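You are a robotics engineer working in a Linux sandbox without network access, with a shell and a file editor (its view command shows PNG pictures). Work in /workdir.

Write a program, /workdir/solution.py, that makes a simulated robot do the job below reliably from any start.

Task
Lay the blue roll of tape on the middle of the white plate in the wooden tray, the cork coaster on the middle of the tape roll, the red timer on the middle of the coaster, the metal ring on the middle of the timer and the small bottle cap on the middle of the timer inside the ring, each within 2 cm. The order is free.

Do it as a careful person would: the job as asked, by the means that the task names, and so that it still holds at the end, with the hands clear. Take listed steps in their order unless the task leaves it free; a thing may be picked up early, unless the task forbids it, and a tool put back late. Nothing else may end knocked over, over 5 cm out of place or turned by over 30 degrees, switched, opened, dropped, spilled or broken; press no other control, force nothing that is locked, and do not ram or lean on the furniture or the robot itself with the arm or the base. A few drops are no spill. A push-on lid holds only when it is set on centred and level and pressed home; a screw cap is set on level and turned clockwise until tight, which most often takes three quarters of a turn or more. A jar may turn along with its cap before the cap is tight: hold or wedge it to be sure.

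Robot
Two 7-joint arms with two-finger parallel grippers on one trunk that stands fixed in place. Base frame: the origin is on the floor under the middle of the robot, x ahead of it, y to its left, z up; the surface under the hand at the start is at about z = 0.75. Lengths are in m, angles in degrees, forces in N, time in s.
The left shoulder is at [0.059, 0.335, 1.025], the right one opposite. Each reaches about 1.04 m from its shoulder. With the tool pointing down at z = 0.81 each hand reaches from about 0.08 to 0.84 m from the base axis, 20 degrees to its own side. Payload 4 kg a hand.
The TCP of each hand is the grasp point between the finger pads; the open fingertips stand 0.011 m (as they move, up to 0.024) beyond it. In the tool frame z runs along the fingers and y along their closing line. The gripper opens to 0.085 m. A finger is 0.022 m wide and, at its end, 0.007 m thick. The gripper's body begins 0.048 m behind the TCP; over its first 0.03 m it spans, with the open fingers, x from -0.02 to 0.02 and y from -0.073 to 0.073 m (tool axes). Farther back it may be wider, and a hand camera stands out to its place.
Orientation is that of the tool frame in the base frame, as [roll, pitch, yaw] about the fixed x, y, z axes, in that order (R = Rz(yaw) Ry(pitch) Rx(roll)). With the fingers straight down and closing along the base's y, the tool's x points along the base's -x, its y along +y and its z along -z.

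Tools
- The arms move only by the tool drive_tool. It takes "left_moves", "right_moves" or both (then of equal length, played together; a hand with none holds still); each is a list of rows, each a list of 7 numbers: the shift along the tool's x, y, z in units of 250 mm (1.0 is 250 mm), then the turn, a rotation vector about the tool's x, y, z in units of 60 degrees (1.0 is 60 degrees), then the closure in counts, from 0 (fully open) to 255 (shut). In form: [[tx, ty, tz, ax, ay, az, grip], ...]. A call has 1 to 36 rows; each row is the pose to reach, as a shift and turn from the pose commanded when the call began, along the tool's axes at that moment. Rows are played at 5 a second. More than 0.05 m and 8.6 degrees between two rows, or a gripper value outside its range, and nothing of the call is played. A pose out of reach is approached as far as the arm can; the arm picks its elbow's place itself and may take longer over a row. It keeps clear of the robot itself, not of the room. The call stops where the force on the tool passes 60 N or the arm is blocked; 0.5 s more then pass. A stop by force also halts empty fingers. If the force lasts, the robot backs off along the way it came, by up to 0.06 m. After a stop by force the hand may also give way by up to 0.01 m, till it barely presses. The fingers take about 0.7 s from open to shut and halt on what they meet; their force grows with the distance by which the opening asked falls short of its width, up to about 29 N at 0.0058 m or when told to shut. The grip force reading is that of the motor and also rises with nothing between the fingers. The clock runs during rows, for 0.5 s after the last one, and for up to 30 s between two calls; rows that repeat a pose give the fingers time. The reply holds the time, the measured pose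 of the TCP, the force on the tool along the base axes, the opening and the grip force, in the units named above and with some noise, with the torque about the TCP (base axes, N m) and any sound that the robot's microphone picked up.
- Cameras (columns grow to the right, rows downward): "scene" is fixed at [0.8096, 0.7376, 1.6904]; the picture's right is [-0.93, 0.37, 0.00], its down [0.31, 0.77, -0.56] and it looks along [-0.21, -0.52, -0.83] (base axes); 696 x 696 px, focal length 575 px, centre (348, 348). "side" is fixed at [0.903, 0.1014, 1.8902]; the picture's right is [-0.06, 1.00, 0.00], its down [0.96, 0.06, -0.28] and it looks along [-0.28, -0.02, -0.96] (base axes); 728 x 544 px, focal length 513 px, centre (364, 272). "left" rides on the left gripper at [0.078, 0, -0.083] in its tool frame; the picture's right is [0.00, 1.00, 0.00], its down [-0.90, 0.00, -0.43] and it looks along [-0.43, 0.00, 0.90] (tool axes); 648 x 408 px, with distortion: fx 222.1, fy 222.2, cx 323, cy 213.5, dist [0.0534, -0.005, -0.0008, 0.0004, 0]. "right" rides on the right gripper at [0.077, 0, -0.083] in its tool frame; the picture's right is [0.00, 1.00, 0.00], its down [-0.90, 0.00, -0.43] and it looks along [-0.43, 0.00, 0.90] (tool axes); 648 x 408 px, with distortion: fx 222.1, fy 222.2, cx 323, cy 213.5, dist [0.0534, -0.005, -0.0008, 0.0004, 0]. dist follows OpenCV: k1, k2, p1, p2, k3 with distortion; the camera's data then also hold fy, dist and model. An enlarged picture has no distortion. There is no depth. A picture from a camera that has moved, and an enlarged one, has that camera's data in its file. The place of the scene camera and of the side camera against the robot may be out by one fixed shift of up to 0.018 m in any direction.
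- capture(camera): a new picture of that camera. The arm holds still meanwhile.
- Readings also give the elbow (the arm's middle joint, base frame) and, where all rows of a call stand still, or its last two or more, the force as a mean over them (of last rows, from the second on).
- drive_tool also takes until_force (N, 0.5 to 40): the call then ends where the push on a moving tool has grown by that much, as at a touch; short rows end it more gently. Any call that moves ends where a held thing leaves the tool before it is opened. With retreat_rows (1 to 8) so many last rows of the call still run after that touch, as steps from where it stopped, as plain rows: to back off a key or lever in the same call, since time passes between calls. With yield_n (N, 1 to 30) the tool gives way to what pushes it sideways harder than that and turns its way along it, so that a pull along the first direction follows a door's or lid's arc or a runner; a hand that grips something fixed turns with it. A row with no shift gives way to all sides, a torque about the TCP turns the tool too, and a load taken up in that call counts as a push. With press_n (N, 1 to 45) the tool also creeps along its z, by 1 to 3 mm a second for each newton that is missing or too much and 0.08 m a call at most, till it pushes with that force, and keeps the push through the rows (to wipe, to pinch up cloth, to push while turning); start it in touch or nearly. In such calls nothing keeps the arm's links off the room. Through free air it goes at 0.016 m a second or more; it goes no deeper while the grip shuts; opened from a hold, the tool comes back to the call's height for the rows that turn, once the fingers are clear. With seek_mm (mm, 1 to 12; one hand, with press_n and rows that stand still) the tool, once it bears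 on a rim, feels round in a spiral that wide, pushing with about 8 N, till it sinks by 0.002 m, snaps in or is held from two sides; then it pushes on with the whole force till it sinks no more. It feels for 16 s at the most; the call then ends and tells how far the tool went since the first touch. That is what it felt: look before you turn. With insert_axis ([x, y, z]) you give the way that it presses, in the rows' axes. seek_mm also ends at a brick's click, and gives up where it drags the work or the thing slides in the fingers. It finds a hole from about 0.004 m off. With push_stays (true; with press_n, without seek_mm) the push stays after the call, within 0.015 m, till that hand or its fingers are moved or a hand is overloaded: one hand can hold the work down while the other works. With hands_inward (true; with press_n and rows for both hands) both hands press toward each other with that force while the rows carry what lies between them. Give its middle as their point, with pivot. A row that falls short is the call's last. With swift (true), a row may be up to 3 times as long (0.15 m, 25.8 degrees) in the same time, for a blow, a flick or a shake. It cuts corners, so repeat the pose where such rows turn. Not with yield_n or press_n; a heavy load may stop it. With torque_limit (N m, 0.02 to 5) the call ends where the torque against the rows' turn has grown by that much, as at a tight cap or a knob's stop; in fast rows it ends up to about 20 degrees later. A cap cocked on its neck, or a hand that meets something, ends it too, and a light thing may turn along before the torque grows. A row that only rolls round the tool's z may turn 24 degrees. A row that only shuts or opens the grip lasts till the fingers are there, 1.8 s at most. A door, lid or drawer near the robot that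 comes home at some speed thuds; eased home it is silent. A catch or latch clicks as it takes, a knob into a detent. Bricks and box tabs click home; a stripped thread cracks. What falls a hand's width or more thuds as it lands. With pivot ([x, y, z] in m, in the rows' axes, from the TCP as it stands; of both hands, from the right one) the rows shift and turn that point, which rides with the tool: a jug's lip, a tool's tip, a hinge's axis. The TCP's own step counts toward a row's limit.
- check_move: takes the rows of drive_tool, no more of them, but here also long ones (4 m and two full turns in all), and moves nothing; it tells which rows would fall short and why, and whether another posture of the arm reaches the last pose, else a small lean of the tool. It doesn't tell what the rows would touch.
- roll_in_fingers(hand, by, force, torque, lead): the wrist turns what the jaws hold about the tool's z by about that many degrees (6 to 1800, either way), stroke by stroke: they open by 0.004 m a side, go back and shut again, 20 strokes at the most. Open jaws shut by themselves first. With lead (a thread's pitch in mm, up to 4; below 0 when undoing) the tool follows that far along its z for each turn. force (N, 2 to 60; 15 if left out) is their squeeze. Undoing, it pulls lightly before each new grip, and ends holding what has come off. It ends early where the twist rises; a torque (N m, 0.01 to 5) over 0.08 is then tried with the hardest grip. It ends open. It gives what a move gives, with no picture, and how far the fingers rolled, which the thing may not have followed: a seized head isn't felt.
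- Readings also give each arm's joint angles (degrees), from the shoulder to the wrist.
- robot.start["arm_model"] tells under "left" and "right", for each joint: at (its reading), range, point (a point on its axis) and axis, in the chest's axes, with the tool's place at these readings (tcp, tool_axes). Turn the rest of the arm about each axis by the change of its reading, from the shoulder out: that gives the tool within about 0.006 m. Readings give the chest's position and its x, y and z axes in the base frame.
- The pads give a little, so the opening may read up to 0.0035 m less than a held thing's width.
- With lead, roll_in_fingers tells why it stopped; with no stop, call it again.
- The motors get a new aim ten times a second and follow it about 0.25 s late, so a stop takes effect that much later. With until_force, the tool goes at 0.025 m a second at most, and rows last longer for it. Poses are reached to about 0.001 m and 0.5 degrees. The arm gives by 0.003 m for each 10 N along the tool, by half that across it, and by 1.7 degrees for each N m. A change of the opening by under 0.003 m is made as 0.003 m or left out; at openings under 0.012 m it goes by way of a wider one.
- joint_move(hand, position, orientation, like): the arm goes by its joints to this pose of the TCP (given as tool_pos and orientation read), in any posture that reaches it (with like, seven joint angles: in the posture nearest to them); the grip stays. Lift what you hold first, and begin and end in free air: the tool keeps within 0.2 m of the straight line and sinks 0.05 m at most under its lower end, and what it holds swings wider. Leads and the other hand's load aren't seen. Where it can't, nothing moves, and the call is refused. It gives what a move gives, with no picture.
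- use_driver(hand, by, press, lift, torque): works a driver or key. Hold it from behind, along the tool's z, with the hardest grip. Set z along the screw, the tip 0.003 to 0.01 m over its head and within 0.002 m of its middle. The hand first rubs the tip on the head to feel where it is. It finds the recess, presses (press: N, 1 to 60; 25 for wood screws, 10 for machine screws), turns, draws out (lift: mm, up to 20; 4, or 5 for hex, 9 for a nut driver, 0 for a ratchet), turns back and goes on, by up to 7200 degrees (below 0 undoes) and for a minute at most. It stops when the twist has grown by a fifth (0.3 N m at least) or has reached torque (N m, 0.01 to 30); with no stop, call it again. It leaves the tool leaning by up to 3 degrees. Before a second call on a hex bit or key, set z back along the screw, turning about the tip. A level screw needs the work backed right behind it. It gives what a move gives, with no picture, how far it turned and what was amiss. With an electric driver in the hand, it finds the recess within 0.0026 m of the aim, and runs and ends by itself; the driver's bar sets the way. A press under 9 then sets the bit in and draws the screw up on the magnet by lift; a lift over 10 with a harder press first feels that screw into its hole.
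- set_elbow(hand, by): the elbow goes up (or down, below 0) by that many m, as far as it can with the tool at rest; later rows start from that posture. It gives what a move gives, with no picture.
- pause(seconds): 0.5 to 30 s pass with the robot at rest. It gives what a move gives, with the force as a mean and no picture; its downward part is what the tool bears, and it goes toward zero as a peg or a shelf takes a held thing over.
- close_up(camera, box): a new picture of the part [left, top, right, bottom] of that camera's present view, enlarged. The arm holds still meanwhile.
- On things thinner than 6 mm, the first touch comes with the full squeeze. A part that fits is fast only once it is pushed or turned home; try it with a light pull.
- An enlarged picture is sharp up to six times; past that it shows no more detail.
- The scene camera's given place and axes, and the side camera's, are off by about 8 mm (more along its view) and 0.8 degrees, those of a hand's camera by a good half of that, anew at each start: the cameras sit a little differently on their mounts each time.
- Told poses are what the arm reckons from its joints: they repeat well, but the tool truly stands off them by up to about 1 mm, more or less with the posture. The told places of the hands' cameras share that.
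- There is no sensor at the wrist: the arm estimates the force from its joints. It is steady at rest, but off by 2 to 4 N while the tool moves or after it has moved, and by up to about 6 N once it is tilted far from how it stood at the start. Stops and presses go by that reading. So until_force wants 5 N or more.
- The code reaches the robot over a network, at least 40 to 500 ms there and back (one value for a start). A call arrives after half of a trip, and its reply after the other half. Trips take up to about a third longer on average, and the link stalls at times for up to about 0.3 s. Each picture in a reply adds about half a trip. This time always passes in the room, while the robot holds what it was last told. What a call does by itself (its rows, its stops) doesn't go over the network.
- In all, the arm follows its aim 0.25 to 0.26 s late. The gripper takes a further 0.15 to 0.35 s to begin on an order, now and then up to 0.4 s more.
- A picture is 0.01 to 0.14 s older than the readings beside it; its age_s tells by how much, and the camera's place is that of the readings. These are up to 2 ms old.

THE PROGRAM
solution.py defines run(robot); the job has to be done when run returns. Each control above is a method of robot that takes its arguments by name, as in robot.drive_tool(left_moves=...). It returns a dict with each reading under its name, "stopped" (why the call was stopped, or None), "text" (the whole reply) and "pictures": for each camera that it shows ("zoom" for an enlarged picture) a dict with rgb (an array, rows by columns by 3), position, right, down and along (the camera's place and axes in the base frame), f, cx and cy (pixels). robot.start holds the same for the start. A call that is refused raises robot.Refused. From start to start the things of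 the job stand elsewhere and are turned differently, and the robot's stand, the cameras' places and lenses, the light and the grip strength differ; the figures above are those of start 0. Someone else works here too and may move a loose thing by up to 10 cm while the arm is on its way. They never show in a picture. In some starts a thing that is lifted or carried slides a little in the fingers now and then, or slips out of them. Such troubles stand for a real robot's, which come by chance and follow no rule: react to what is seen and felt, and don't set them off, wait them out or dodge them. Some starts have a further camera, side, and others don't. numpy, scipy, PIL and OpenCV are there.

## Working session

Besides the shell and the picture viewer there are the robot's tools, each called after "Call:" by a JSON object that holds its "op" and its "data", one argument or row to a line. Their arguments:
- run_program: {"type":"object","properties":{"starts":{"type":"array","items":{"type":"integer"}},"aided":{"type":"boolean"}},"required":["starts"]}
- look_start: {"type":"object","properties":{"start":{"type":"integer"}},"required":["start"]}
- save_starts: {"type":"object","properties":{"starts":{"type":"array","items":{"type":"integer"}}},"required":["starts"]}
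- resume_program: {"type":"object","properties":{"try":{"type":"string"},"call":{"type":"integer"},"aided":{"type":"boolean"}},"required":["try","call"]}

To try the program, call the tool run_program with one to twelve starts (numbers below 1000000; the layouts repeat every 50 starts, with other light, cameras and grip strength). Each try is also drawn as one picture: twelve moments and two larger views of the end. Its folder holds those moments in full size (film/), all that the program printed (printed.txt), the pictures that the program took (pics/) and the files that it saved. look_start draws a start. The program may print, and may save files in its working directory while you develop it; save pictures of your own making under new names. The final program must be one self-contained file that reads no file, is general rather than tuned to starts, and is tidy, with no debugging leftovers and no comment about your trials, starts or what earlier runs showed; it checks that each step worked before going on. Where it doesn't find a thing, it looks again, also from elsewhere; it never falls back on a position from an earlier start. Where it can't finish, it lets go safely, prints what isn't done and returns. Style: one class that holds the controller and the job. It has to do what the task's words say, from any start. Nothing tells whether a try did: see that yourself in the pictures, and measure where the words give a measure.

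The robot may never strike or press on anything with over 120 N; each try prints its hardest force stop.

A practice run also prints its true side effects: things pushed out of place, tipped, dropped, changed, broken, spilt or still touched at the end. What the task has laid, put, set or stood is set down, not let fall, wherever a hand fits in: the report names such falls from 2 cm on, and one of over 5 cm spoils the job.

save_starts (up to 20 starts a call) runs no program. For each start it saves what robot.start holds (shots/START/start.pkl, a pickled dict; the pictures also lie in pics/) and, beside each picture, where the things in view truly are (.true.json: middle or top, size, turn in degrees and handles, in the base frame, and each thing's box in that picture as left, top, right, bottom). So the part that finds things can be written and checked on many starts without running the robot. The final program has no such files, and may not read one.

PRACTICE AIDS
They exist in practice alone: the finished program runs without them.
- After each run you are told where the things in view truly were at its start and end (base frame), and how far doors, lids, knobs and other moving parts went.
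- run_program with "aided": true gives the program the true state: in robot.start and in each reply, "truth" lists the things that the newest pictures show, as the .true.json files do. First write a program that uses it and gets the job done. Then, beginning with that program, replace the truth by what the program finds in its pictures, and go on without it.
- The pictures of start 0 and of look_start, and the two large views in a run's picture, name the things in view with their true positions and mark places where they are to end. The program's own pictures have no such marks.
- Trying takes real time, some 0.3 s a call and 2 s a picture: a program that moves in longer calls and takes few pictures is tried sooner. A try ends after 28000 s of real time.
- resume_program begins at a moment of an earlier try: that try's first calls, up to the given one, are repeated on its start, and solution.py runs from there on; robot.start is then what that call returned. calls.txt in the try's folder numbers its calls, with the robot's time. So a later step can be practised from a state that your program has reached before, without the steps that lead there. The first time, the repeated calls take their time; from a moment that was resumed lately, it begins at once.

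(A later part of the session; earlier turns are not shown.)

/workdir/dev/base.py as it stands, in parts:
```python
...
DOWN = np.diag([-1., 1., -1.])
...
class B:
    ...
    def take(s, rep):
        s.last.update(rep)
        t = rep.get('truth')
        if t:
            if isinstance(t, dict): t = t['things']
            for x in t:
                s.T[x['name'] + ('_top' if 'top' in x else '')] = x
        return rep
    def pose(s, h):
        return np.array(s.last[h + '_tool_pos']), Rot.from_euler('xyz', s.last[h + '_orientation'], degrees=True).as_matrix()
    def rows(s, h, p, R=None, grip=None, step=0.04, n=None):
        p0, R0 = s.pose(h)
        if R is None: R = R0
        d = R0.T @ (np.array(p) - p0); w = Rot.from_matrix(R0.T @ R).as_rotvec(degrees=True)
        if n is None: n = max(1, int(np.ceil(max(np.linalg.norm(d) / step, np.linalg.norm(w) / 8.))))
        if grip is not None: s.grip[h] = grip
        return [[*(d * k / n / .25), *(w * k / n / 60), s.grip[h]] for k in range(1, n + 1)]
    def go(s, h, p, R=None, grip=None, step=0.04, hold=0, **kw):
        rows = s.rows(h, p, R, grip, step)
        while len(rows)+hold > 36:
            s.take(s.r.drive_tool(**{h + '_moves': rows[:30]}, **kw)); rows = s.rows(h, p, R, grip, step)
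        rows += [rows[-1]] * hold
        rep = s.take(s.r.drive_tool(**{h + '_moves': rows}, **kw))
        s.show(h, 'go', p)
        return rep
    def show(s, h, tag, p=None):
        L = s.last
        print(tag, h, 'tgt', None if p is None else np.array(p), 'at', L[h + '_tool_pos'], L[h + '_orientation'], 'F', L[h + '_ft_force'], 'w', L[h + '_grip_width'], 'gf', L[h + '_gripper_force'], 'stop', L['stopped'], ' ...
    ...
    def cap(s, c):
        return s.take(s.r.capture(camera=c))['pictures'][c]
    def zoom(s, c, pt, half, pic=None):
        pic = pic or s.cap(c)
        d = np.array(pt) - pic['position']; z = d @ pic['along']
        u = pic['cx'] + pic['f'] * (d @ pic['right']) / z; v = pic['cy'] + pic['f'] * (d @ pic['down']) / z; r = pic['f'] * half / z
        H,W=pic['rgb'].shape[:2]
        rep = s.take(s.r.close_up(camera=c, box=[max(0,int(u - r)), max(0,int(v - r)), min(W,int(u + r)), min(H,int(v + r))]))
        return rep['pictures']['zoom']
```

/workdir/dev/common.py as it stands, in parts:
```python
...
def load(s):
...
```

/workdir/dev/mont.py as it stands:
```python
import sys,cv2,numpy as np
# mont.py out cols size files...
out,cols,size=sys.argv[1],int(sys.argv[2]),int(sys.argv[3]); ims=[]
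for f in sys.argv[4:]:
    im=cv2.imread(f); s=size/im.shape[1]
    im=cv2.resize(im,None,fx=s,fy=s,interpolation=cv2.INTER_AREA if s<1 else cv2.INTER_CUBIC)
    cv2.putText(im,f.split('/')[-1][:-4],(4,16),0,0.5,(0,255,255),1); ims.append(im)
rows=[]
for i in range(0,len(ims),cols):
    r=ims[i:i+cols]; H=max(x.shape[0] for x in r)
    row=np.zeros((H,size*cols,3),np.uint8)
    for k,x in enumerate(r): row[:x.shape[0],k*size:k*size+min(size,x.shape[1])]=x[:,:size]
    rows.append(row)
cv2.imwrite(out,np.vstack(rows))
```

View /workdir/dev/m.png

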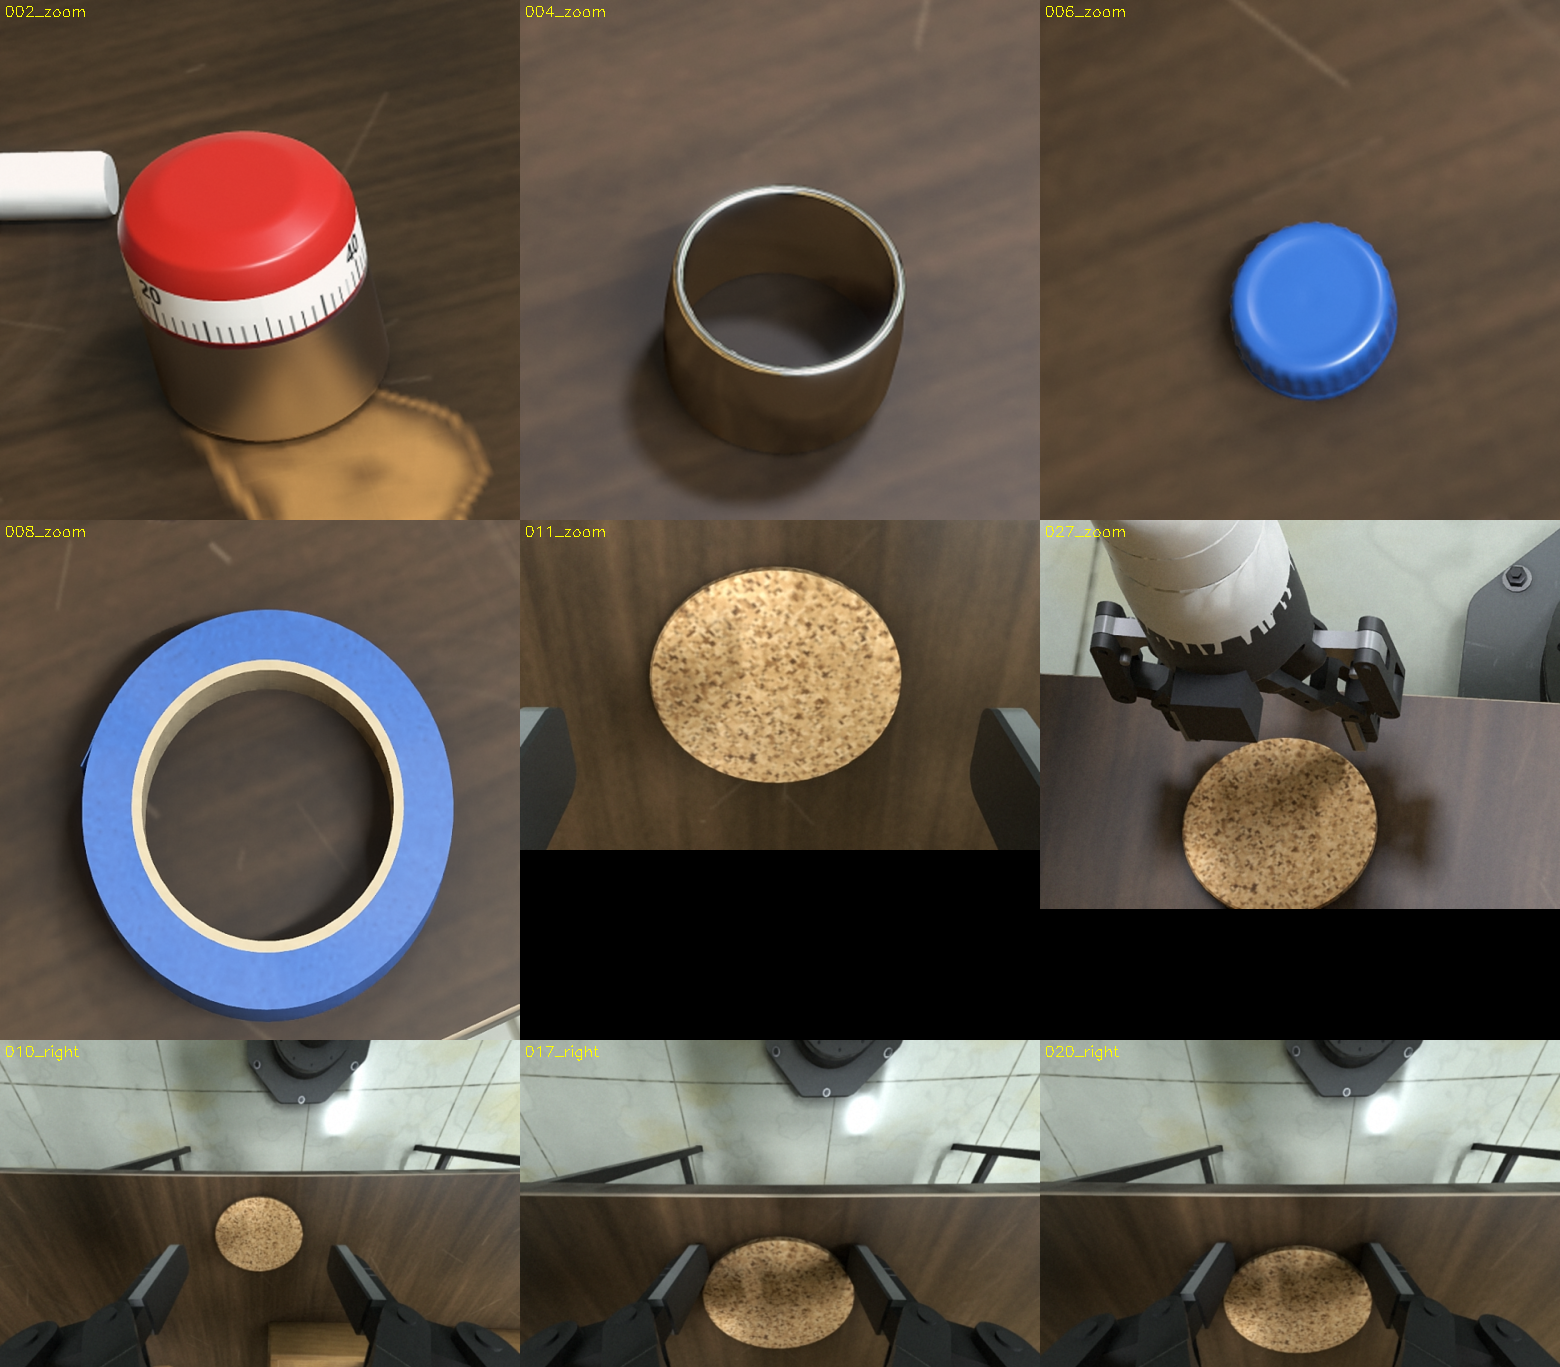

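```bash
cd /workdir/dev; cat >> base.py <<'E'
    def go2(s, tg, step=0.04, hold=0, n=None, **kw):
        N = n or max(len(s.rows(h, p, R, None, step)) for h,(p,R) in tg.items())
        while N+hold>36:
            s.take(s.r.drive_tool(**{h+'_moves': s.rows(h,p,R,None,n=N)[:30] for h,(p,R) in tg.items()}, **kw))
            N = max(len(s.rows(h, p, R, None, step)) for h,(p,R) in tg.items())
        a={}
        for h,(p,R) in tg.items():
            r=s.rows(h,p,R,None,n=N); a[h+'_moves']=r+[r[-1]]*hold
        rep=s.take(s.r.drive_tool(**a, **kw))
        for h in tg: s.show(h,'go2',tg[h][0])
        return rep
def tool(head, lean, flip=False):
    R = Rot.from_euler('z', head, degrees=True).as_matrix() @ Rot.from_euler('y', -lean, degrees=True).as_matrix() @ DOWN
    return R @ np.diag([-1.,-1,1]) if flip else R
E
cat > e2.py <<'E'
def run(robot):
    b = B(robot)
    T = dict(b.T)
    c = np.array(T['coaster']['centre']); goal=np.array(T['side plate_top']['top'])
    print(tool(0,20))
    b.go2({'left':([.45,.15,.95],tool(0,0)),'right':([.45,-.15,.95],tool(90,0))})
    b.zoom('left',[.45,-.15,1.05],.2)
    b.zoom('scene',[.45,.15,1.05],.16)
    b.zoom('scene',[.45,-.15,1.05],.16)
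    beta=20
    R=tool(0,beta); w=-R[:,0]
    def tg(cen, gap, dz):
        out={}
        for h,sg in (('left',1),('right',-1)):
            corner=np.array([cen[0]-.003,cen[1]+sg*(.05+.0496+gap),dz])
            out[h]=(corner+.011*w-.011*R[:,2],R)
        return out
    b.go2(tg(c,.008,.85))
    b.go2(tg(c,.008,.76))
    b.go2(tg(c,.008,.751),step=.004,hold=2)
    b.cap('left'); print(b.T['coaster'])
    for g in (.002,0,-.001,-.002,-.003):
        b.go2(tg(c,g,.751),step=.002,hold=3)
    b.cap('left'); print(b.T['coaster'])
    b.zoom('side',c,.2)
    b.go2(tg(c,-.003,.77),step=.005,hold=3)
    b.cap('left'); print(b.T['coaster'])
    b.go2(tg(c,-.003,.83),step=.01,hold=3)
    b.cap('left'); print(b.T['coaster'])
    b.zoom('scene',c+[0,0,.1],.2)
    b.go2(tg(goal,-.003,.83),step=.015,hold=3)
    b.cap('left'); print(b.T['coaster'])
    b.zoom('scene',goal+[0,0,.1],.2)
    b.take(robot.pause(seconds=10))
    b.cap('left'); print(b.T['coaster'])
E
cat base.py e2.py > ../solution.py
```

```text
(no output)
```

Call:
{"op": "run_program", "data": {
  "starts": [0],
  "aided": true
}}

```text
start 0: the program crashed; ended at 4 s after 3 calls; force stops 0; side effects: none; picture: runs/004_start0/film.png
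truly, at the start (base frame, m): masking tape middle [0.757, 0.574, 0.762], turned 57.0 degrees; side plate top [0.73, 0.066, 0.765], turned -90.0 degrees; coaster middle [0.422, -0.179, 0.753], turned 39.0 degrees; kitchen timer middle [0.734, -0.399, 0.767], turned -3.0 degrees; coaster top [0.422, -0.179, 0.756], turned 39.0 degrees; napkin ring middle [0.486, 0.202, 0.764], turned 31.0 degrees; dial middle [0.734, -0.399, 0.798], turned to 0.0 degrees (shut 0.0, open 355.0); lid middle [0.77, 0.416, 0.756], turned -90.0 degrees; side plate middle [0.73, 0.066, 0.769], turned -90.0 degrees; wooden tray middle [0.73, 0.066, 0.781], turned -90.0 degrees
truly, at the end (base frame, m): masking tape middle [0.757, 0.574, 0.762], turned 57.0 degrees; side plate top [0.73, 0.066, 0.765], turned -90.0 degrees; coaster middle [0.422, -0.179, 0.753], turned 39.0 degrees; kitchen timer middle [0.734, -0.399, 0.767], turned -3.0 degrees; coaster top [0.422, -0.179, 0.756], turned 39.0 degrees; napkin ring middle [0.486, 0.202, 0.764], turned 31.0 degrees; dial middle [0.734, -0.399, 0.798], turned to 0.0 degrees (shut 0.0, open 355.0); lid middle [0.77, 0.416, 0.756], turned -90.0 degrees; side plate middle [0.73, 0.066, 0.769], turned -90.0 degrees; wooden tray middle [0.73, 0.066, 0.781], turned -90.0 degrees
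truly, parts that move: dial turns from 0 (shut) to 355 (open) degrees: 0 at the start, 0 to 0 on the way, 0 at the end
[[-0.9397  0.      0.342 ]
 [ 0.      1.      0.    ]
 [-0.342   0.     -0.9397]]
go2 left tgt [0.45 0.15 0.95] at [0.4495, 0.1505, 0.95] [180.0, 0.0, 179.9] F [1.2, 0.2, 1.2] w 0.0853 gf 0.2 stop None t 3.2
go2 right tgt [ 0.45 -0.15  0.95] at [0.4489, -0.1499, 0.953] [-179.7, 0.3, -92.6] F [0.6, 0.1, -0.1] w 0.0853 gf 0.0 stop None t 3.2
Traceback (most recent call last):
  File "solution.py", line 74, in run
    b.zoom('left',[.45,-.15,1.05],.2)
    ~~~~~~^^^^^^^^^^^^^^^^^^^^^^^^^^^
  File "solution.py", line 52, in zoom
    rep = s.take(s.r.close_up(camera=c, box=[max(0,int(u - r)), max(0,int(v - r)), min(W,int(u + r)), min(H,int(v + r))]))
                 ~~~~~~~~~~~~^^^^^^^^^^^^^^^^^^^^^^^^^^^^^^^^^^^^^^^^^^^^^^^^^^^^^^^^^^^^^^^^^^^^^^^^^^^^^^^^^^^^^^^^^^^^
Refused: -874 is not a number from 0 to 648
```

```bash
cd /workdir/dev; sed -i "/b.zoom('left',\[.45/d" e2.py; cat base.py e2.py > ../solution.py
```

```text
(no output)
```

Call:
{"op": "run_program", "data": {
  "starts": [0],
  "aided": true
}}

```text
start 0: the program ran to its end; ended at 47 s after 29 calls; force stops 0; side effects: coaster is still touched; picture: runs/005_start0/film.png
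truly, at the start (base frame, m): masking tape middle [0.757, 0.574, 0.762], turned 57.0 degrees; side plate top [0.73, 0.066, 0.765], turned -90.0 degrees; coaster middle [0.422, -0.179, 0.753], turned 39.0 degrees; kitchen timer middle [0.734, -0.399, 0.767], turned -3.0 degrees; coaster top [0.422, -0.179, 0.756], turned 39.0 degrees; napkin ring middle [0.486, 0.202, 0.764], turned 31.0 degrees; dial middle [0.734, -0.399, 0.798], turned to 0.0 degrees (shut 0.0, open 355.0); lid middle [0.77, 0.416, 0.756], turned -90.0 degrees; side plate middle [0.73, 0.066, 0.769], turned -90.0 degrees; wooden tray middle [0.73, 0.066, 0.781], turned -90.0 degrees
truly, at the end (base frame, m): masking tape middle [0.757, 0.574, 0.762], turned 57.0 degrees; side plate top [0.73, 0.066, 0.765], turned -90.0 degrees; coaster middle [0.729, 0.067, 0.831], turned 40.0 degrees; kitchen timer middle [0.734, -0.399, 0.767], turned -3.0 degrees; coaster top [0.73, 0.067, 0.834], turned 40.0 degrees; napkin ring middle [0.486, 0.202, 0.764], turned 31.0 degrees; dial middle [0.734, -0.399, 0.798], turned to 0.0 degrees (shut 0.0, open 355.0); lid middle [0.77, 0.416, 0.756], turned -90.0 degrees; side plate middle [0.73, 0.066, 0.769], turned -90.0 degrees; wooden tray middle [0.73, 0.066, 0.781], turned -90.0 degrees; artificial rose bunch middle [1.006, 0.022, 0.879], turned -90.0 degrees; flower pot middle [1.028, 0.044, 0.79], turned -78.0 degrees; slotted cardboard box middle [1.051, 0.254, 0.791], turned -92.0 degrees; box end flap middle [1.054, 0.345, 0.792], turned to 0.0 degrees (shut 0.0, open 90.0); napkin holder middle [1.03, -0.35, 0.789], turned -82.0 degrees
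truly, parts that move: dial turns from 0 (shut) to 355 (open) degrees: 0 at the start, 0 to 0 on the way, 0 at the end; box end flap turns from 0 (shut) to 90 (open) degrees: 0 at the start, 0 to 0 on the way, 0 at the end
  0.7651] at [0.4256, -0.2788, 0.7651] [180.0, 20.1, -180.0] F [-0.7, -2.2, -0.6] w 0.0853 gf 0.1 stop None t 15.4
go2 left tgt [ 0.4256 -0.0804  0.7651] at [0.4258, -0.0798, 0.7658] [-179.8, 19.8, 179.9] F [-0.4, 0.9, 0.4] w 0.0853 gf 0.0 stop None t 17.1
go2 right tgt [ 0.4256 -0.2776  0.7651] at [0.425, -0.2774, 0.7652] [-179.9, 20.1, -180.0] F [-0.8, -3.9, -0.7] w 0.0847 gf 0.0 stop None t 17.1
go2 left tgt [ 0.4256 -0.0814  0.7651] at [0.4258, -0.0816, 0.765] [-179.6, 20.3, -179.5] F [-0.2, 1.7, 1.7] w 0.0853 gf 0.1 stop None t 18.6
go2 right tgt [ 0.4256 -0.2766  0.7651] at [0.4255, -0.2765, 0.7653] [179.9, 19.6, -180.0] F [-1.5, -3.5, -0.4] w 0.0853 gf 0.1 stop None t 18.6
go2 left tgt [ 0.4256 -0.0824  0.7651] at [0.4254, -0.0821, 0.7654] [179.8, 20.0, 179.8] F [0.2, 1.9, 1.2] w 0.0853 gf 0.1 stop None t 20.2
go2 right tgt [ 0.4256 -0.2756  0.7651] at [0.4264, -0.276, 0.7648] [-179.8, 20.1, 180.0] F [-1.0, -3.4, -0.3] w 0.0853 gf 0.0 stop None t 20.2
{'name': 'coaster', 'centre': [0.422, -0.179, 0.753], 'size': [0.1, 0.1, 0.006], 'yaw': 40.0, 'tilt': 0, 'foot_top_z': [0.75, 0.756]}
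go2 left tgt [ 0.4256 -0.0824  0.7841] at [0.4254, -0.0825, 0.7833] [179.7, 20.0, 179.7] F [0.3, 0.9, 0.2] w 0.0853 gf 0.0 stop None t 23.6
go2 right tgt [ 0.4256 -0.2756  0.7841] at [0.4254, -0.2755, 0.7835] [179.6, 20.2, 179.9] F [0.6, -2.8, -2.0] w 0.0853 gf 0.0 stop None t 23.6
{'name': 'coaster', 'centre': [0.422, -0.179, 0.771], 'size': [0.1, 0.1, 0.006], 'yaw': 39.0, 'tilt': 1, 'foot_top_z': [0.767, 0.776]}
go2 left tgt [ 0.4256 -0.0824  0.8441] at [0.426, -0.0821, 0.8447] [-180.0, 19.9, -179.9] F [0.6, 1.0, -0.9] w 0.0853 gf 0.2 stop None t 26.7
go2 right tgt [ 0.4256 -0.2756  0.8441] at [0.4261, -0.2755, 0.8445] [-179.8, 20.0, -179.9] F [-0.5, -2.3, -1.6] w 0.0853 gf 0.0 stop None t 26.7
{'name': 'coaster', 'centre': [0.422, -0.179, 0.833], 'size': [0.1, 0.1, 0.006], 'yaw': 39.0, 'tilt': 1, 'foot_top_z': [0.829, 0.836]}
go2 left tgt [0.7336 0.1626 0.8441] at [0.7325, 0.1633, 0.8429] [-179.9, 19.9, -179.9] F [0.3, 1.1, 1.4] w 0.0853 gf 0.1 stop None t 34.7
go2 right tgt [ 0.7336 -0.0306  0.8441] at [0.7329, -0.0313, 0.8431] [-179.8, 20.0, -179.9] F [-0.8, -4.0, -1.0] w 0.0853 gf 0.1 stop None t 34.7
{'name': 'coaster', 'centre': [0.729, 0.066, 0.831], 'size': [0.1, 0.1, 0.006], 'yaw': 40.0, 'tilt': 1, 'foot_top_z': [0.827, 0.835]}
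{'name': 'coaster', 'centre': [0.729, 0.067, 0.831], 'size': [0.1, 0.1, 0.006], 'yaw': 40.0, 'tilt': 1, 'foot_top_z': [0.827, 0.835]}
```

```bash
cd /workdir/runs/005_start0; cut -c1-220 printed.txt; ls pics | grep zoom.png; python3 ../../dev/mont.py ../../dev/m.png 3 560 pics/*zoom.png
```

```text
[[-0.9397  0.      0.342 ]
 [ 0.      1.      0.    ]
 [-0.342   0.     -0.9397]]
go2 left tgt [0.45 0.15 0.95] at [0.4494, 0.1499, 0.9497] [180.0, 0.0, 179.9] F [1.1, 0.2, 0.9] w 0.0853 gf 0.2 stop None t 3.2
go2 right tgt [ 0.45 -0.15  0.95] at [0.449, -0.1503, 0.9525] [-179.7, 0.3, -92.7] F [0.6, 0.0, 0.0] w 0.0853 gf 0.0 stop None t 3.2
go2 left tgt [ 0.4256 -0.0714  0.8641] at [0.4267, -0.0714, 0.8642] [-179.9, 19.9, -179.8] F [1.0, -0.1, 0.1] w 0.0853 gf 0.0 stop None t 8.0
go2 right tgt [ 0.4256 -0.2866  0.8641] at [0.4252, -0.2868, 0.8653] [-179.7, 19.8, -179.8] F [0.1, -1.0, -1.0] w 0.0853 gf 0.1 stop None t 8.0
go2 left tgt [ 0.4256 -0.0714  0.7741] at [0.4256, -0.0707, 0.7736] [179.9, 19.8, 179.7] F [0.8, -0.1, 1.2] w 0.0853 gf 0.0 stop None t 9.3
go2 right tgt [ 0.4256 -0.2866  0.7741] at [0.4259, -0.2865, 0.7739] [180.0, 20.0, 180.0] F [-0.4, -1.2, -0.1] w 0.0853 gf 0.0 stop None t 9.3
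go2 left tgt [ 0.4256 -0.0714  0.7651] at [0.4258, -0.0713, 0.7659] [-179.8, 20.2, -179.7] F [0.6, -0.3, 1.7] w 0.0853 gf 0.0 stop None t 11.1
go2 right tgt [ 0.4256 -0.2866  0.7651] at [0.4251, -0.2862, 0.7652] [180.0, 20.0, 180.0] F [0.1, -1.8, 0.5] w 0.0853 gf 0.1 stop None t 11.1
{'name': 'coaster', 'centre': [0.422, -0.179, 0.753], 'size': [0.1, 0.1, 0.006], 'yaw': 39.0, 'tilt': 0, 'foot_top_z': [0.75, 0.756]}
go2 left tgt [ 0.4256 -0.0774  0.7651] at [0.4255, -0.0784, 0.7647] [179.7, 20.0, 179.8] F [0.3, -0.9, 0.8] w 0.0853 gf 0.0 stop None t 13.7
go2 right tgt [ 0.4256 -0.2806  0.7651] at [0.426, -0.2812, 0.7654] [180.0, 20.1, -180.0] F [0.2, -2.7, 0.1] w 0.0853 gf 0.0 stop None t 13.7
go2 left tgt [ 0.4256 -0.0794  0.7651] at [0.425, -0.0792, 0.7649] [179.7, 20.0, 179.8] F [-0.1, -0.5, 0.2] w 0.0853 gf 0.0 stop None t 15.4
go2 right tgt [ 0.4256 -0.2786  0.7651] at [0.4256, -0.2788, 0.7651] [180.0, 20.1, -180.0] F [-0.7, -2.2, -0.6] w 0.0853 gf 0.1 stop None t 15.4
go2 left tgt [ 0.4256 -0.0804  0.7651] at [0.4258, -0.0798, 0.7658] [-179.8, 19.8, 179.9] F [-0.4, 0.9, 0.4] w 0.0853 gf 0.0 stop None t 17.1
go2 right tgt [ 0.4256 -0.2776  0.7651] at [0.425, -0.2774, 0.7652] [-179.9, 20.1, -180.0] F [-0.8, -3.9, -0.7] w 0.0847 gf 0.0 stop None t 17.1
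go2 left tgt [ 0.4256 -0.0814  0.7651] at [0.4258, -0.0816, 0.765] [-179.6, 20.3, -179.5] F [-0.2, 1.7, 1.7] w 0.0853 gf 0.1 stop None t 18.6
go2 right tgt [ 0.4256 -0.2766  0.7651] at [0.4255, -0.2765, 0.7653] [179.9, 19.6, -180.0] F [-1.5, -3.5, -0.4] w 0.0853 gf 0.1 stop None t 18.6
go2 left tgt [ 0.4256 -0.0824  0.7651] at [0.4254, -0.0821, 0.7654] [179.8, 20.0, 179.8] F [0.2, 1.9, 1.2] w 0.0853 gf 0.1 stop None t 20.2
go2 right tgt [ 0.4256 -0.2756  0.7651] at [0.4264, -0.276, 0.7648] [-179.8, 20.1, 180.0] F [-1.0, -3.4, -0.3] w 0.0853 gf 0.0 stop None t 20.2
{'name': 'coaster', 'centre': [0.422, -0.179, 0.753], 'size': [0.1, 0.1, 0.006], 'yaw': 40.0, 'tilt': 0, 'foot_top_z': [0.75, 0.756]}
go2 left tgt [ 0.4256 -0.0824  0.7841] at [0.4254, -0.0825, 0.7833] [179.7, 20.0, 179.7] F [0.3, 0.9, 0.2] w 0.0853 gf 0.0 stop None t 23.6
go2 right tgt [ 0.4256 -0.2756  0.7841] at [0.4254, -0.2755, 0.7835] [179.6, 20.2, 179.9] F [0.6, -2.8, -2.0] w 0.0853 gf 0.0 stop None t 23.6
{'name': 'coaster', 'centre': [0.422, -0.179, 0.771], 'size': [0.1, 0.1, 0.006], 'yaw': 39.0, 'tilt': 1, 'foot_top_z': [0.767, 0.776]}
go2 left tgt [ 0.4256 -0.0824  0.8441] at [0.426, -0.0821, 0.8447] [-180.0, 19.9, -179.9] F [0.6, 1.0, -0.9] w 0.0853 gf 0.2 stop None t 26.7
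go2 right tgt [ 0.4256 -0.2756  0.8441] at [0.4261, -0.2755, 0.8445] [-179.8, 20.0, -179.9] F [-0.5, -2.3, -1.6] w 0.0853 gf 0.0 stop None t 26.7
{'name': 'coaster', 'centre': [0.422, -0.179, 0.833], 'size': [0.1, 0.1, 0.006], 'yaw': 39.0, 'tilt': 1, 'foot_top_z': [0.829, 0.836]}
go2 left tgt [0.7336 0.1626 0.8441] at [0.7325, 0.1633, 0.8429] [-179.9, 19.9, -179.9] F [0.3, 1.1, 1.4] w 0.0853 gf 0.1 stop None t 34.7
go2 right tgt [ 0.7336 -0.0306  0.8441] at [0.7329, -0.0313, 0.8431] [-179.8, 20.0, -179.9] F [-0.8, -4.0, -1.0] w 0.0853 gf 0.1 stop None t 34.7
{'name': 'coaster', 'centre': [0.729, 0.066, 0.831], 'size': [0.1, 0.1, 0.006], 'yaw': 40.0, 'tilt': 1, 'foot_top_z': [0.827, 0.835]}
{'name': 'coaster', 'centre': [0.729, 0.067, 0.831], 'size': [0.1, 0.1, 0.006], 'yaw': 40.0, 'tilt': 1, 'foot_top_z': [0.827, 0.835]}
003_zoom.png
005_zoom.png
020_zoom.png
027_zoom.png
032_zoom.png
```

View /workdir/dev/m.png

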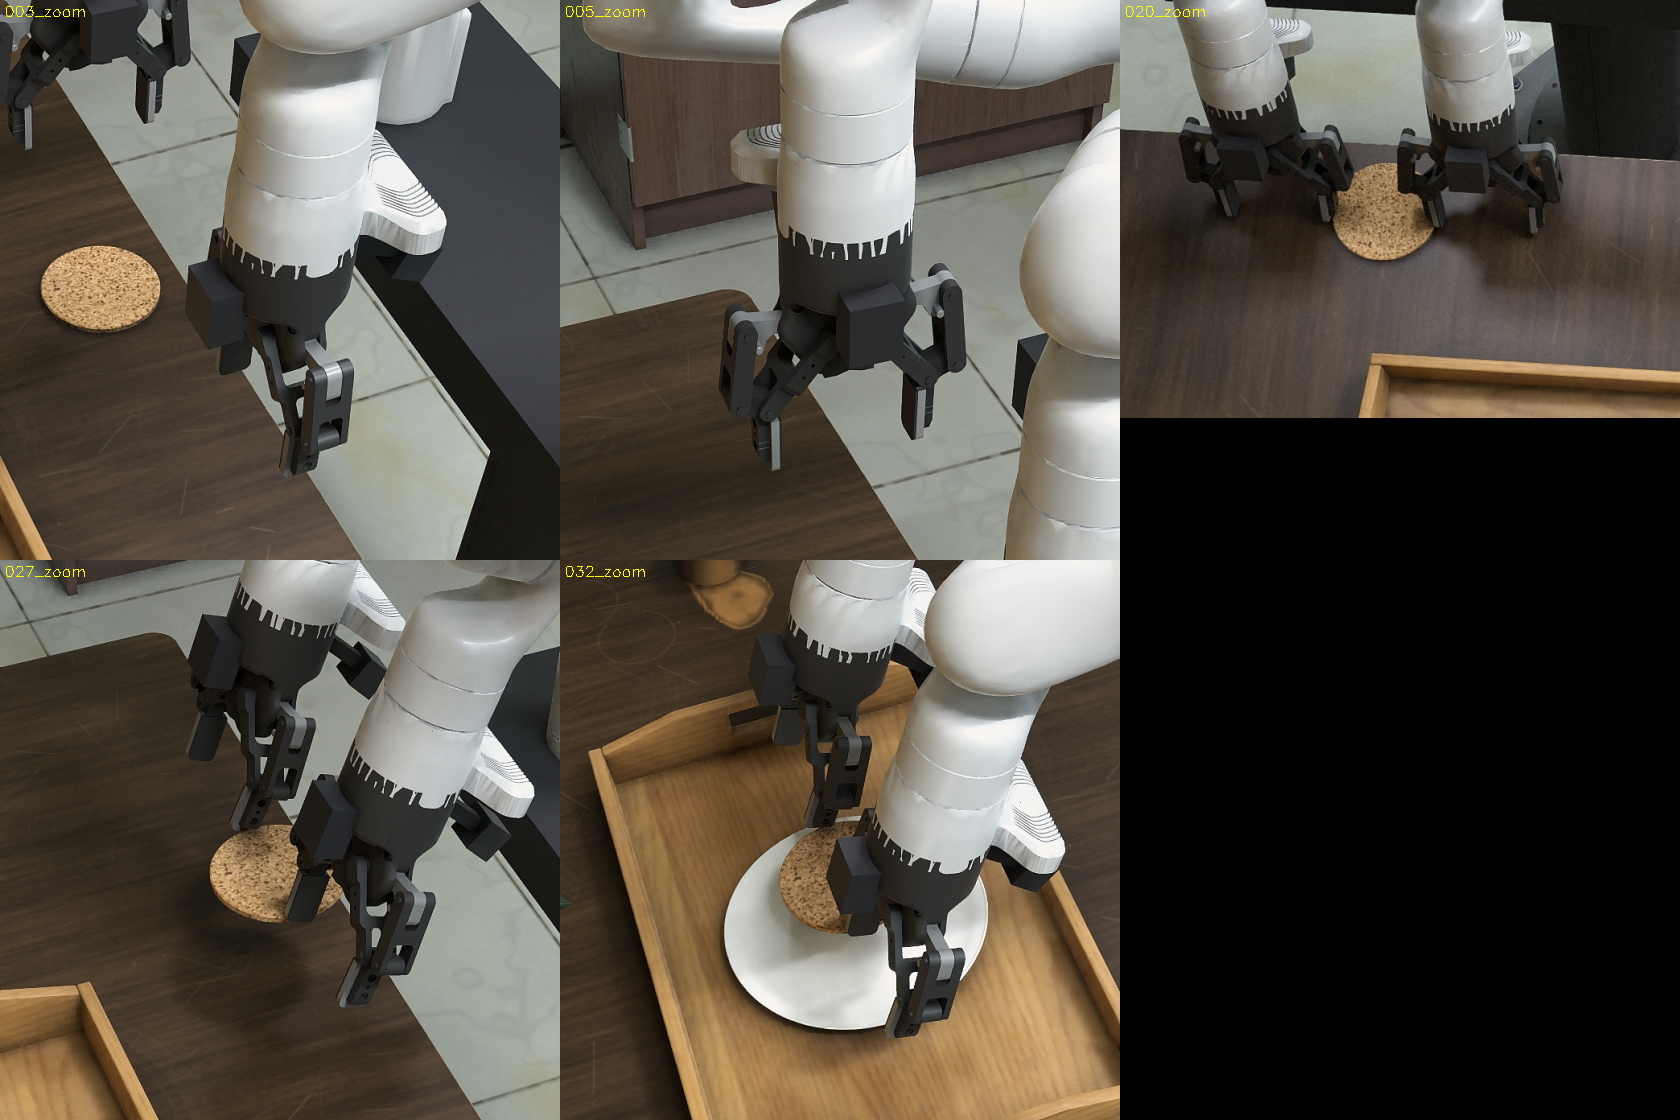

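```bash
cd /workdir/dev; cat > e3.py <<'E'
def run(robot):
    b = B(robot)
    r=robot
    rep=r.check_move(left_moves=[[0,0,0,0,0,1.5,0],[0,0,0,0,0,3,0]], right_moves=[[0,0,0,0,0,1.5,0],[0,0,0,0,0,3,0]]); print({k:v for k,v in rep.items() if k not in('truth',)})
    rep=r.check_move(left_moves=[[-2,0,0,0,0,0,0]]); print(rep['text'])
    rep=r.check_move(left_moves=[[0,-1,0,0,0,0,0]]); print(rep['text'])
    rep=r.check_move(left_moves=[[0,.2,0,0,0,0,0]]); print(rep['text'])
    b.take(r.drive_tool(left_moves=[[0,0,0,0,0,-3*k/9,0] for k in range(1,10)], right_moves=[[0,0,0,0,0,3*k/9,0] for k in range(1,10)]))
    for h in('left','right'): b.show(h,'flip'); print(b.last[h+'_joint angles'])
    for i in range(3):
        b.take(r.drive_tool(left_moves=[[0,0,0,0,0,0,0]])); b.show('left','zero')
    for i in range(6):
        b.take(r.drive_tool(left_moves=[[0,0,(-1)**i*.02,0,0,0,0]])); b.show('left','updown')
    h='left'
    for g in (0,60,120,150,200,255):
        b.go(h,[.5,.35,.785],tool(0,0,True),grip=g,hold=5)
        b.go(h,[.5,.35,.75],step=.001,until_force=5)
        b.go(h,[.5,.35,.785])
    b.go(h,[.55,.3,1.0],tool(0,0,True),grip=0)
    s=robot.start['pictures']['scene']['position']; d=s-np.array([.55,.3,1.0]); d/=np.linalg.norm(d)
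    print(d)
    hd=np.degrees(np.arctan2(d[1],d[0]))
    b.go(h,[.55,.3,1.0],tool(hd-90,0,True),hold=3)
    z=b.zoom('scene',[.55,.3,1.08],.14); pickle.dump((z,b.pose(h)),open('hand.pkl','wb'))
    b.go(h,[.55,.3,1.0],tool(hd,0,True),hold=3)
    z=b.zoom('scene',[.55,.3,1.08],.14); pickle.dump((z,b.pose(h)),open('hand2.pkl','wb'))
E
cat base.py e3.py > ../solution.py
```

```text
(no output)
```

Call:
{"op": "run_program", "data": {
  "starts": [0],
  "aided": true
}}

```text
start 0: the program ran to its end; ended at 68 s after 39 calls; force stops 0; side effects: none; picture: runs/006_start0/film.png
truly, at the start (base frame, m): masking tape middle [0.757, 0.574, 0.762], turned 57.0 degrees; side plate top [0.73, 0.066, 0.765], turned -90.0 degrees; coaster middle [0.422, -0.179, 0.753], turned 39.0 degrees; kitchen timer middle [0.734, -0.399, 0.767], turned -3.0 degrees; coaster top [0.422, -0.179, 0.756], turned 39.0 degrees; napkin ring middle [0.486, 0.202, 0.764], turned 31.0 degrees; dial middle [0.734, -0.399, 0.798], turned to 0.0 degrees (shut 0.0, open 355.0); lid middle [0.77, 0.416, 0.756], turned -90.0 degrees; side plate middle [0.73, 0.066, 0.769], turned -90.0 degrees; wooden tray middle [0.73, 0.066, 0.781], turned -90.0 degrees
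truly, at the end (base frame, m): masking tape middle [0.757, 0.574, 0.762], turned 57.0 degrees; side plate top [0.73, 0.066, 0.765], turned -90.0 degrees; coaster middle [0.422, -0.179, 0.753], turned 39.0 degrees; kitchen timer middle [0.734, -0.399, 0.767], turned -3.0 degrees; coaster top [0.422, -0.179, 0.756], turned 39.0 degrees; napkin ring middle [0.486, 0.202, 0.764], turned 31.0 degrees; dial middle [0.734, -0.399, 0.798], turned to 0.0 degrees (shut 0.0, open 355.0); lid middle [0.77, 0.416, 0.756], turned -90.0 degrees; side plate middle [0.73, 0.066, 0.769], turned -90.0 degrees; wooden tray middle [0.73, 0.066, 0.781], turned -90.0 degrees
truly, parts that move: dial turns from 0 (shut) to 355 (open) degrees: 0 at the start, 0 to 0 on the way, 0 at the end
.0, 0.1, -0.3] F [1.7, 1.0, 0.3] w 0.0452 gf 0.0 stop None t 33.4
go left tgt [0.5  0.35 0.75] at [0.4998, 0.3495, 0.7713] [180.0, 0.1, -0.3] F [-0.1, 1.1, 1.0] w 0.0452 gf 0.2 stop stopped in row 17 (left hand): the force on the tool changed by as much as was asked; the commanded pose now lies on the row's line, as far along as the tool got t 37.6
go left tgt [0.5   0.35  0.785] at [0.5004, 0.3503, 0.785] [180.0, 0.0, -0.3] F [0.7, 0.0, -0.1] w 0.0452 gf 0.0 stop None t 38.5
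go left tgt [0.5   0.35  0.785] at [0.5001, 0.3504, 0.7851] [179.8, 0.2, 0.2] F [0.6, 0.4, 0.3] w 0.0354 gf 0.0 stop None t 40.5
go left tgt [0.5  0.35 0.75] at [0.4999, 0.35, 0.7727] [179.8, 0.2, 0.2] F [0.8, 0.5, 1.5] w 0.0354 gf 0.0 stop stopped in row 16 (left hand): the force on the tool changed by as much as was asked; the commanded pose now lies on the row's line, as far along as the tool got t 44.5
go left tgt [0.5   0.35  0.785] at [0.5002, 0.3502, 0.7853] [179.8, 0.2, 0.1] F [2.2, 0.7, 0.4] w 0.0354 gf 0.1 stop None t 45.5
go left tgt [0.5   0.35  0.785] at [0.5002, 0.3502, 0.785] [179.8, 0.2, 0.1] F [2.0, 0.7, 0.5] w 0.0184 gf 0.0 stop None t 47.4
go left tgt [0.5  0.35 0.75] at [0.5, 0.3502, 0.774] [179.8, 0.2, 0.1] F [0.5, 0.5, 0.4] w 0.0184 gf 0.1 stop stopped in row 15 (left hand): the force on the tool changed by as much as was asked; the commanded pose now lies on the row's line, as far along as the tool got t 51.1
go left tgt [0.5   0.35  0.785] at [0.4998, 0.3502, 0.785] [-179.9, -0.1, 0.0] F [1.1, 0.8, 0.3] w 0.0184 gf 0.1 stop None t 52.0
go left tgt [0.5   0.35  0.785] at [0.4998, 0.35, 0.7851] [179.7, 0.1, 0.0] F [1.2, 0.0, -0.6] w 0.0 gf 21.0 stop None t 54.0
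go left tgt [0.5  0.35 0.75] at [0.5003, 0.3498, 0.7736] [179.7, 0.1, 0.0] F [0.4, 0.2, 0.3] w 0.0 gf 21.2 stop stopped in row 15 (left hand): the force on the tool changed by as much as was asked; the commanded pose now lies on the row's line, as far along as the tool got t 57.7
go left tgt [0.5   0.35  0.785] at [0.4999, 0.3496, 0.7847] [179.7, 0.0, 0.0] F [1.3, -0.2, 0.0] w 0.0 gf 21.6 stop None t 58.6
go left tgt [0.55 0.3  1.  ] at [0.5495, 0.299, 1.0005] [-179.7, 0.1, 0.1] F [0.7, 0.2, -0.3] w 0.0853 gf 0.1 stop None t 60.6
[0.3027 0.5102 0.805 ]
go left tgt [0.55 0.3  1.  ] at [0.5507, 0.3004, 0.9992] [-180.0, -0.1, -30.7] F [0.6, 0.4, 0.7] w 0.0853 gf 0.0 stop None t 62.7
go left tgt [0.55 0.3  1.  ] at [0.5495, 0.2997, 1.0002] [179.8, 0.3, 59.3] F [0.9, 0.5, -0.4] w 0.0853 gf 0.0 stop None t 67.3
```

```bash
cd /workdir/runs/006_start0; cut -c1-700 printed.txt | grep -v "tgt \[0.5   0.35  0.785\]" | head -40; ls
```

```text
{'stopped': None, 'text': 'left hand would fall short: row 1, 2 (row 1: joint 6, 7 at its end (1 is at the shoulder); short by 0.001 m and 20.0 degrees; another posture of the arm reaches the last pose)', 'left hand would fall short': 'row 1, 2 (row 1: joint 6, 7 at its end (1 is at the shoulder); short by 0.001 m and 20.0 degrees; another posture of the arm reaches the last pose)', 'pictures': {}}
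left hand would fall short: row 1 (row 1: joint 4 at its end (1 is at the shoulder); short by 0.3 m and 0.0 degrees; no clear posture reaches the last pose from here)
every row is in reach
every row is in reach
flip left tgt None at [0.5164, 0.1677, 1.0061] [-179.8, -0.1, 0.0] F [1.4, 1.2, -0.4] w 0.0853 gf 0.1 stop None t 4.4
[61.4, 48.3, 88.1, 82.3, -48.3, 93.6, 21.6]
flip right tgt None at [0.4331, -0.1547, 1.0776] [-179.8, -0.3, 0.0] F [-0.8, 0.1, -1.3] w 0.0853 gf 0.2 stop None t 4.4
[77.3, 30.7, 86.5, 86.5, -30.8, 91.0, 8.0]
zero left tgt None at [0.5162, 0.1678, 1.006] [-179.8, -0.1, -0.2] F [1.1, 1.1, -0.3] w 0.0853 gf 0.0 stop None t 5.4
zero left tgt None at [0.5162, 0.1678, 1.0059] [-179.8, -0.1, -0.2] F [0.9, 1.0, -0.2] w 0.0853 gf 0.1 stop None t 6.3
zero left tgt None at [0.5162, 0.1678, 1.0059] [-179.8, -0.1, -0.2] F [0.9, 1.0, -0.2] w 0.0853 gf 0.0 stop None t 7.3
updown left tgt None at [0.5163, 0.1677, 1.0014] [-179.8, 0.0, -0.3] F [0.7, 0.6, 0.7] w 0.0853 gf 0.1 stop None t 8.2
updown left tgt None at [0.5167, 0.1682, 1.0062] [-179.8, -0.1, -0.2] F [-0.1, -0.2, 0.5] w 0.0853 gf 0.1 stop None t 9.2
updown left tgt None at [0.5163, 0.1677, 1.0011] [-179.8, 0.0, -0.3] F [-0.7, 0.3, 0.8] w 0.0853 gf 0.0 stop None t 10.1
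updown left tgt None at [0.5166, 0.1683, 1.0063] [-179.8, -0.1, -0.2] F [-0.8, -0.3, 0.4] w 0.0853 gf 0.1 stop None t 11.1
updown left tgt None at [0.5163, 0.1678, 1.001] [-179.8, 0.0, -0.3] F [1.4, 0.0, 0.2] w 0.0853 gf 0.0 stop None t 12.1
updown left tgt None at [0.5163, 0.1681, 1.0065] [-179.8, -0.1, -0.2] F [0.8, -0.1, -0.4] w 0.0853 gf 0.0 stop None t 13.0
go left tgt [0.5  0.35 0.75] at [0.4997, 0.3491, 0.7604] [180.0, 0.1, 0.2] F [-0.3, -0.3, 1.0] w 0.0853 gf 0.1 stop stopped in row 26 (left hand): the force on the tool changed by as much as was asked; the commanded pose now lies on the row's line, as far along as the tool got t 22.4
go left tgt [0.5  0.35 0.75] at [0.4999, 0.3503, 0.7674] [180.0, 0.1, 0.2] F [0.4, 0.6, 1.6] w 0.0653 gf 0.0 stop stopped in row 21 (left hand): the force on the tool changed by as much as was asked; the commanded pose now lies on the row's line, as far along as the tool got t 30.5
go left tgt [0.5  0.35 0.75] at [0.4998, 0.3495, 0.7713] [180.0, 0.1, -0.3] F [-0.1, 1.1, 1.0] w 0.0452 gf 0.2 stop stopped in row 17 (left hand): the force on the tool changed by as much as was asked; the commanded pose now lies on the row's line, as far along as the tool got t 37.6
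go left tgt [0.5  0.35 0.75] at [0.4999, 0.35, 0.7727] [179.8, 0.2, 0.2] F [0.8, 0.5, 1.5] w 0.0354 gf 0.0 stop stopped in row 16 (left hand): the force on the tool changed by as much as was asked; the commanded pose now lies on the row's line, as far along as the tool got t 44.5
go left tgt [0.5  0.35 0.75] at [0.5, 0.3502, 0.774] [179.8, 0.2, 0.1] F [0.5, 0.5, 0.4] w 0.0184 gf 0.1 stop stopped in row 15 (left hand): the force on the tool changed by as much as was asked; the commanded pose now lies on the row's line, as far along as the tool got t 51.1
go left tgt [0.5  0.35 0.75] at [0.5003, 0.3498, 0.7736] [179.7, 0.1, 0.0] F [0.4, 0.2, 0.3] w 0.0 gf 21.2 stop stopped in row 15 (left hand): the force on the tool changed by as much as was asked; the commanded pose now lies on the row's line, as far along as the tool got t 57.7
go left tgt [0.55 0.3  1.  ] at [0.5495, 0.299, 1.0005] [-179.7, 0.1, 0.1] F [0.7, 0.2, -0.3] w 0.0853 gf 0.1 stop None t 60.6
[0.3027 0.5102 0.805 ]
go left tgt [0.55 0.3  1.  ] at [0.5507, 0.3004, 0.9992] [-180.0, -0.1, -30.7] F [0.6, 0.4, 0.7] w 0.0853 gf 0.0 stop None t 62.7
go left tgt [0.55 0.3  1.  ] at [0.5495, 0.2997, 1.0002] [179.8, 0.3, 59.3] F [0.9, 0.5, -0.4] w 0.0853 gf 0.0 stop None t 67.3
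calls.txt
film
film.png
hand.pkl
hand2.pkl
pics
printed.txt
solution.py
```

```bash
cd /workdir/dev; cat > hg.py <<'E'
import pickle,cv2,numpy as np
out=[]
for f,ax in (('hand.pkl',0),('hand2.pkl',1)):
    z,(p,R)=pickle.load(open('../runs/006_start0/'+f,'rb'))
    im=z['rgb'][:,:,::-1].copy()
    def pr(q):
        d=p+R@np.array(q)-z['position']; zz=d@z['along']
        return (int(z['cx']+z['f']*(d@z['right'])/zz),int(z['cy']+z['f']*(d@z['down'])/zz))
    for a in np.arange(-.12,.121,.02):
        for zz in np.arange(-.2,.021,.02):
            q=[0,0,zz]; q[ax]=a
            cv2.circle(im,pr(q),2,(0,0,255) if abs(a)<1e-6 or abs(zz)<1e-6 else (0,255,0),-1)
    cv2.circle(im,pr([.078,0,-.083]),5,(255,0,255),2)
    out.append(im)
cv2.imwrite('m.png',np.hstack(out))
E
python3 hg.py
```

```text
(no output)
```

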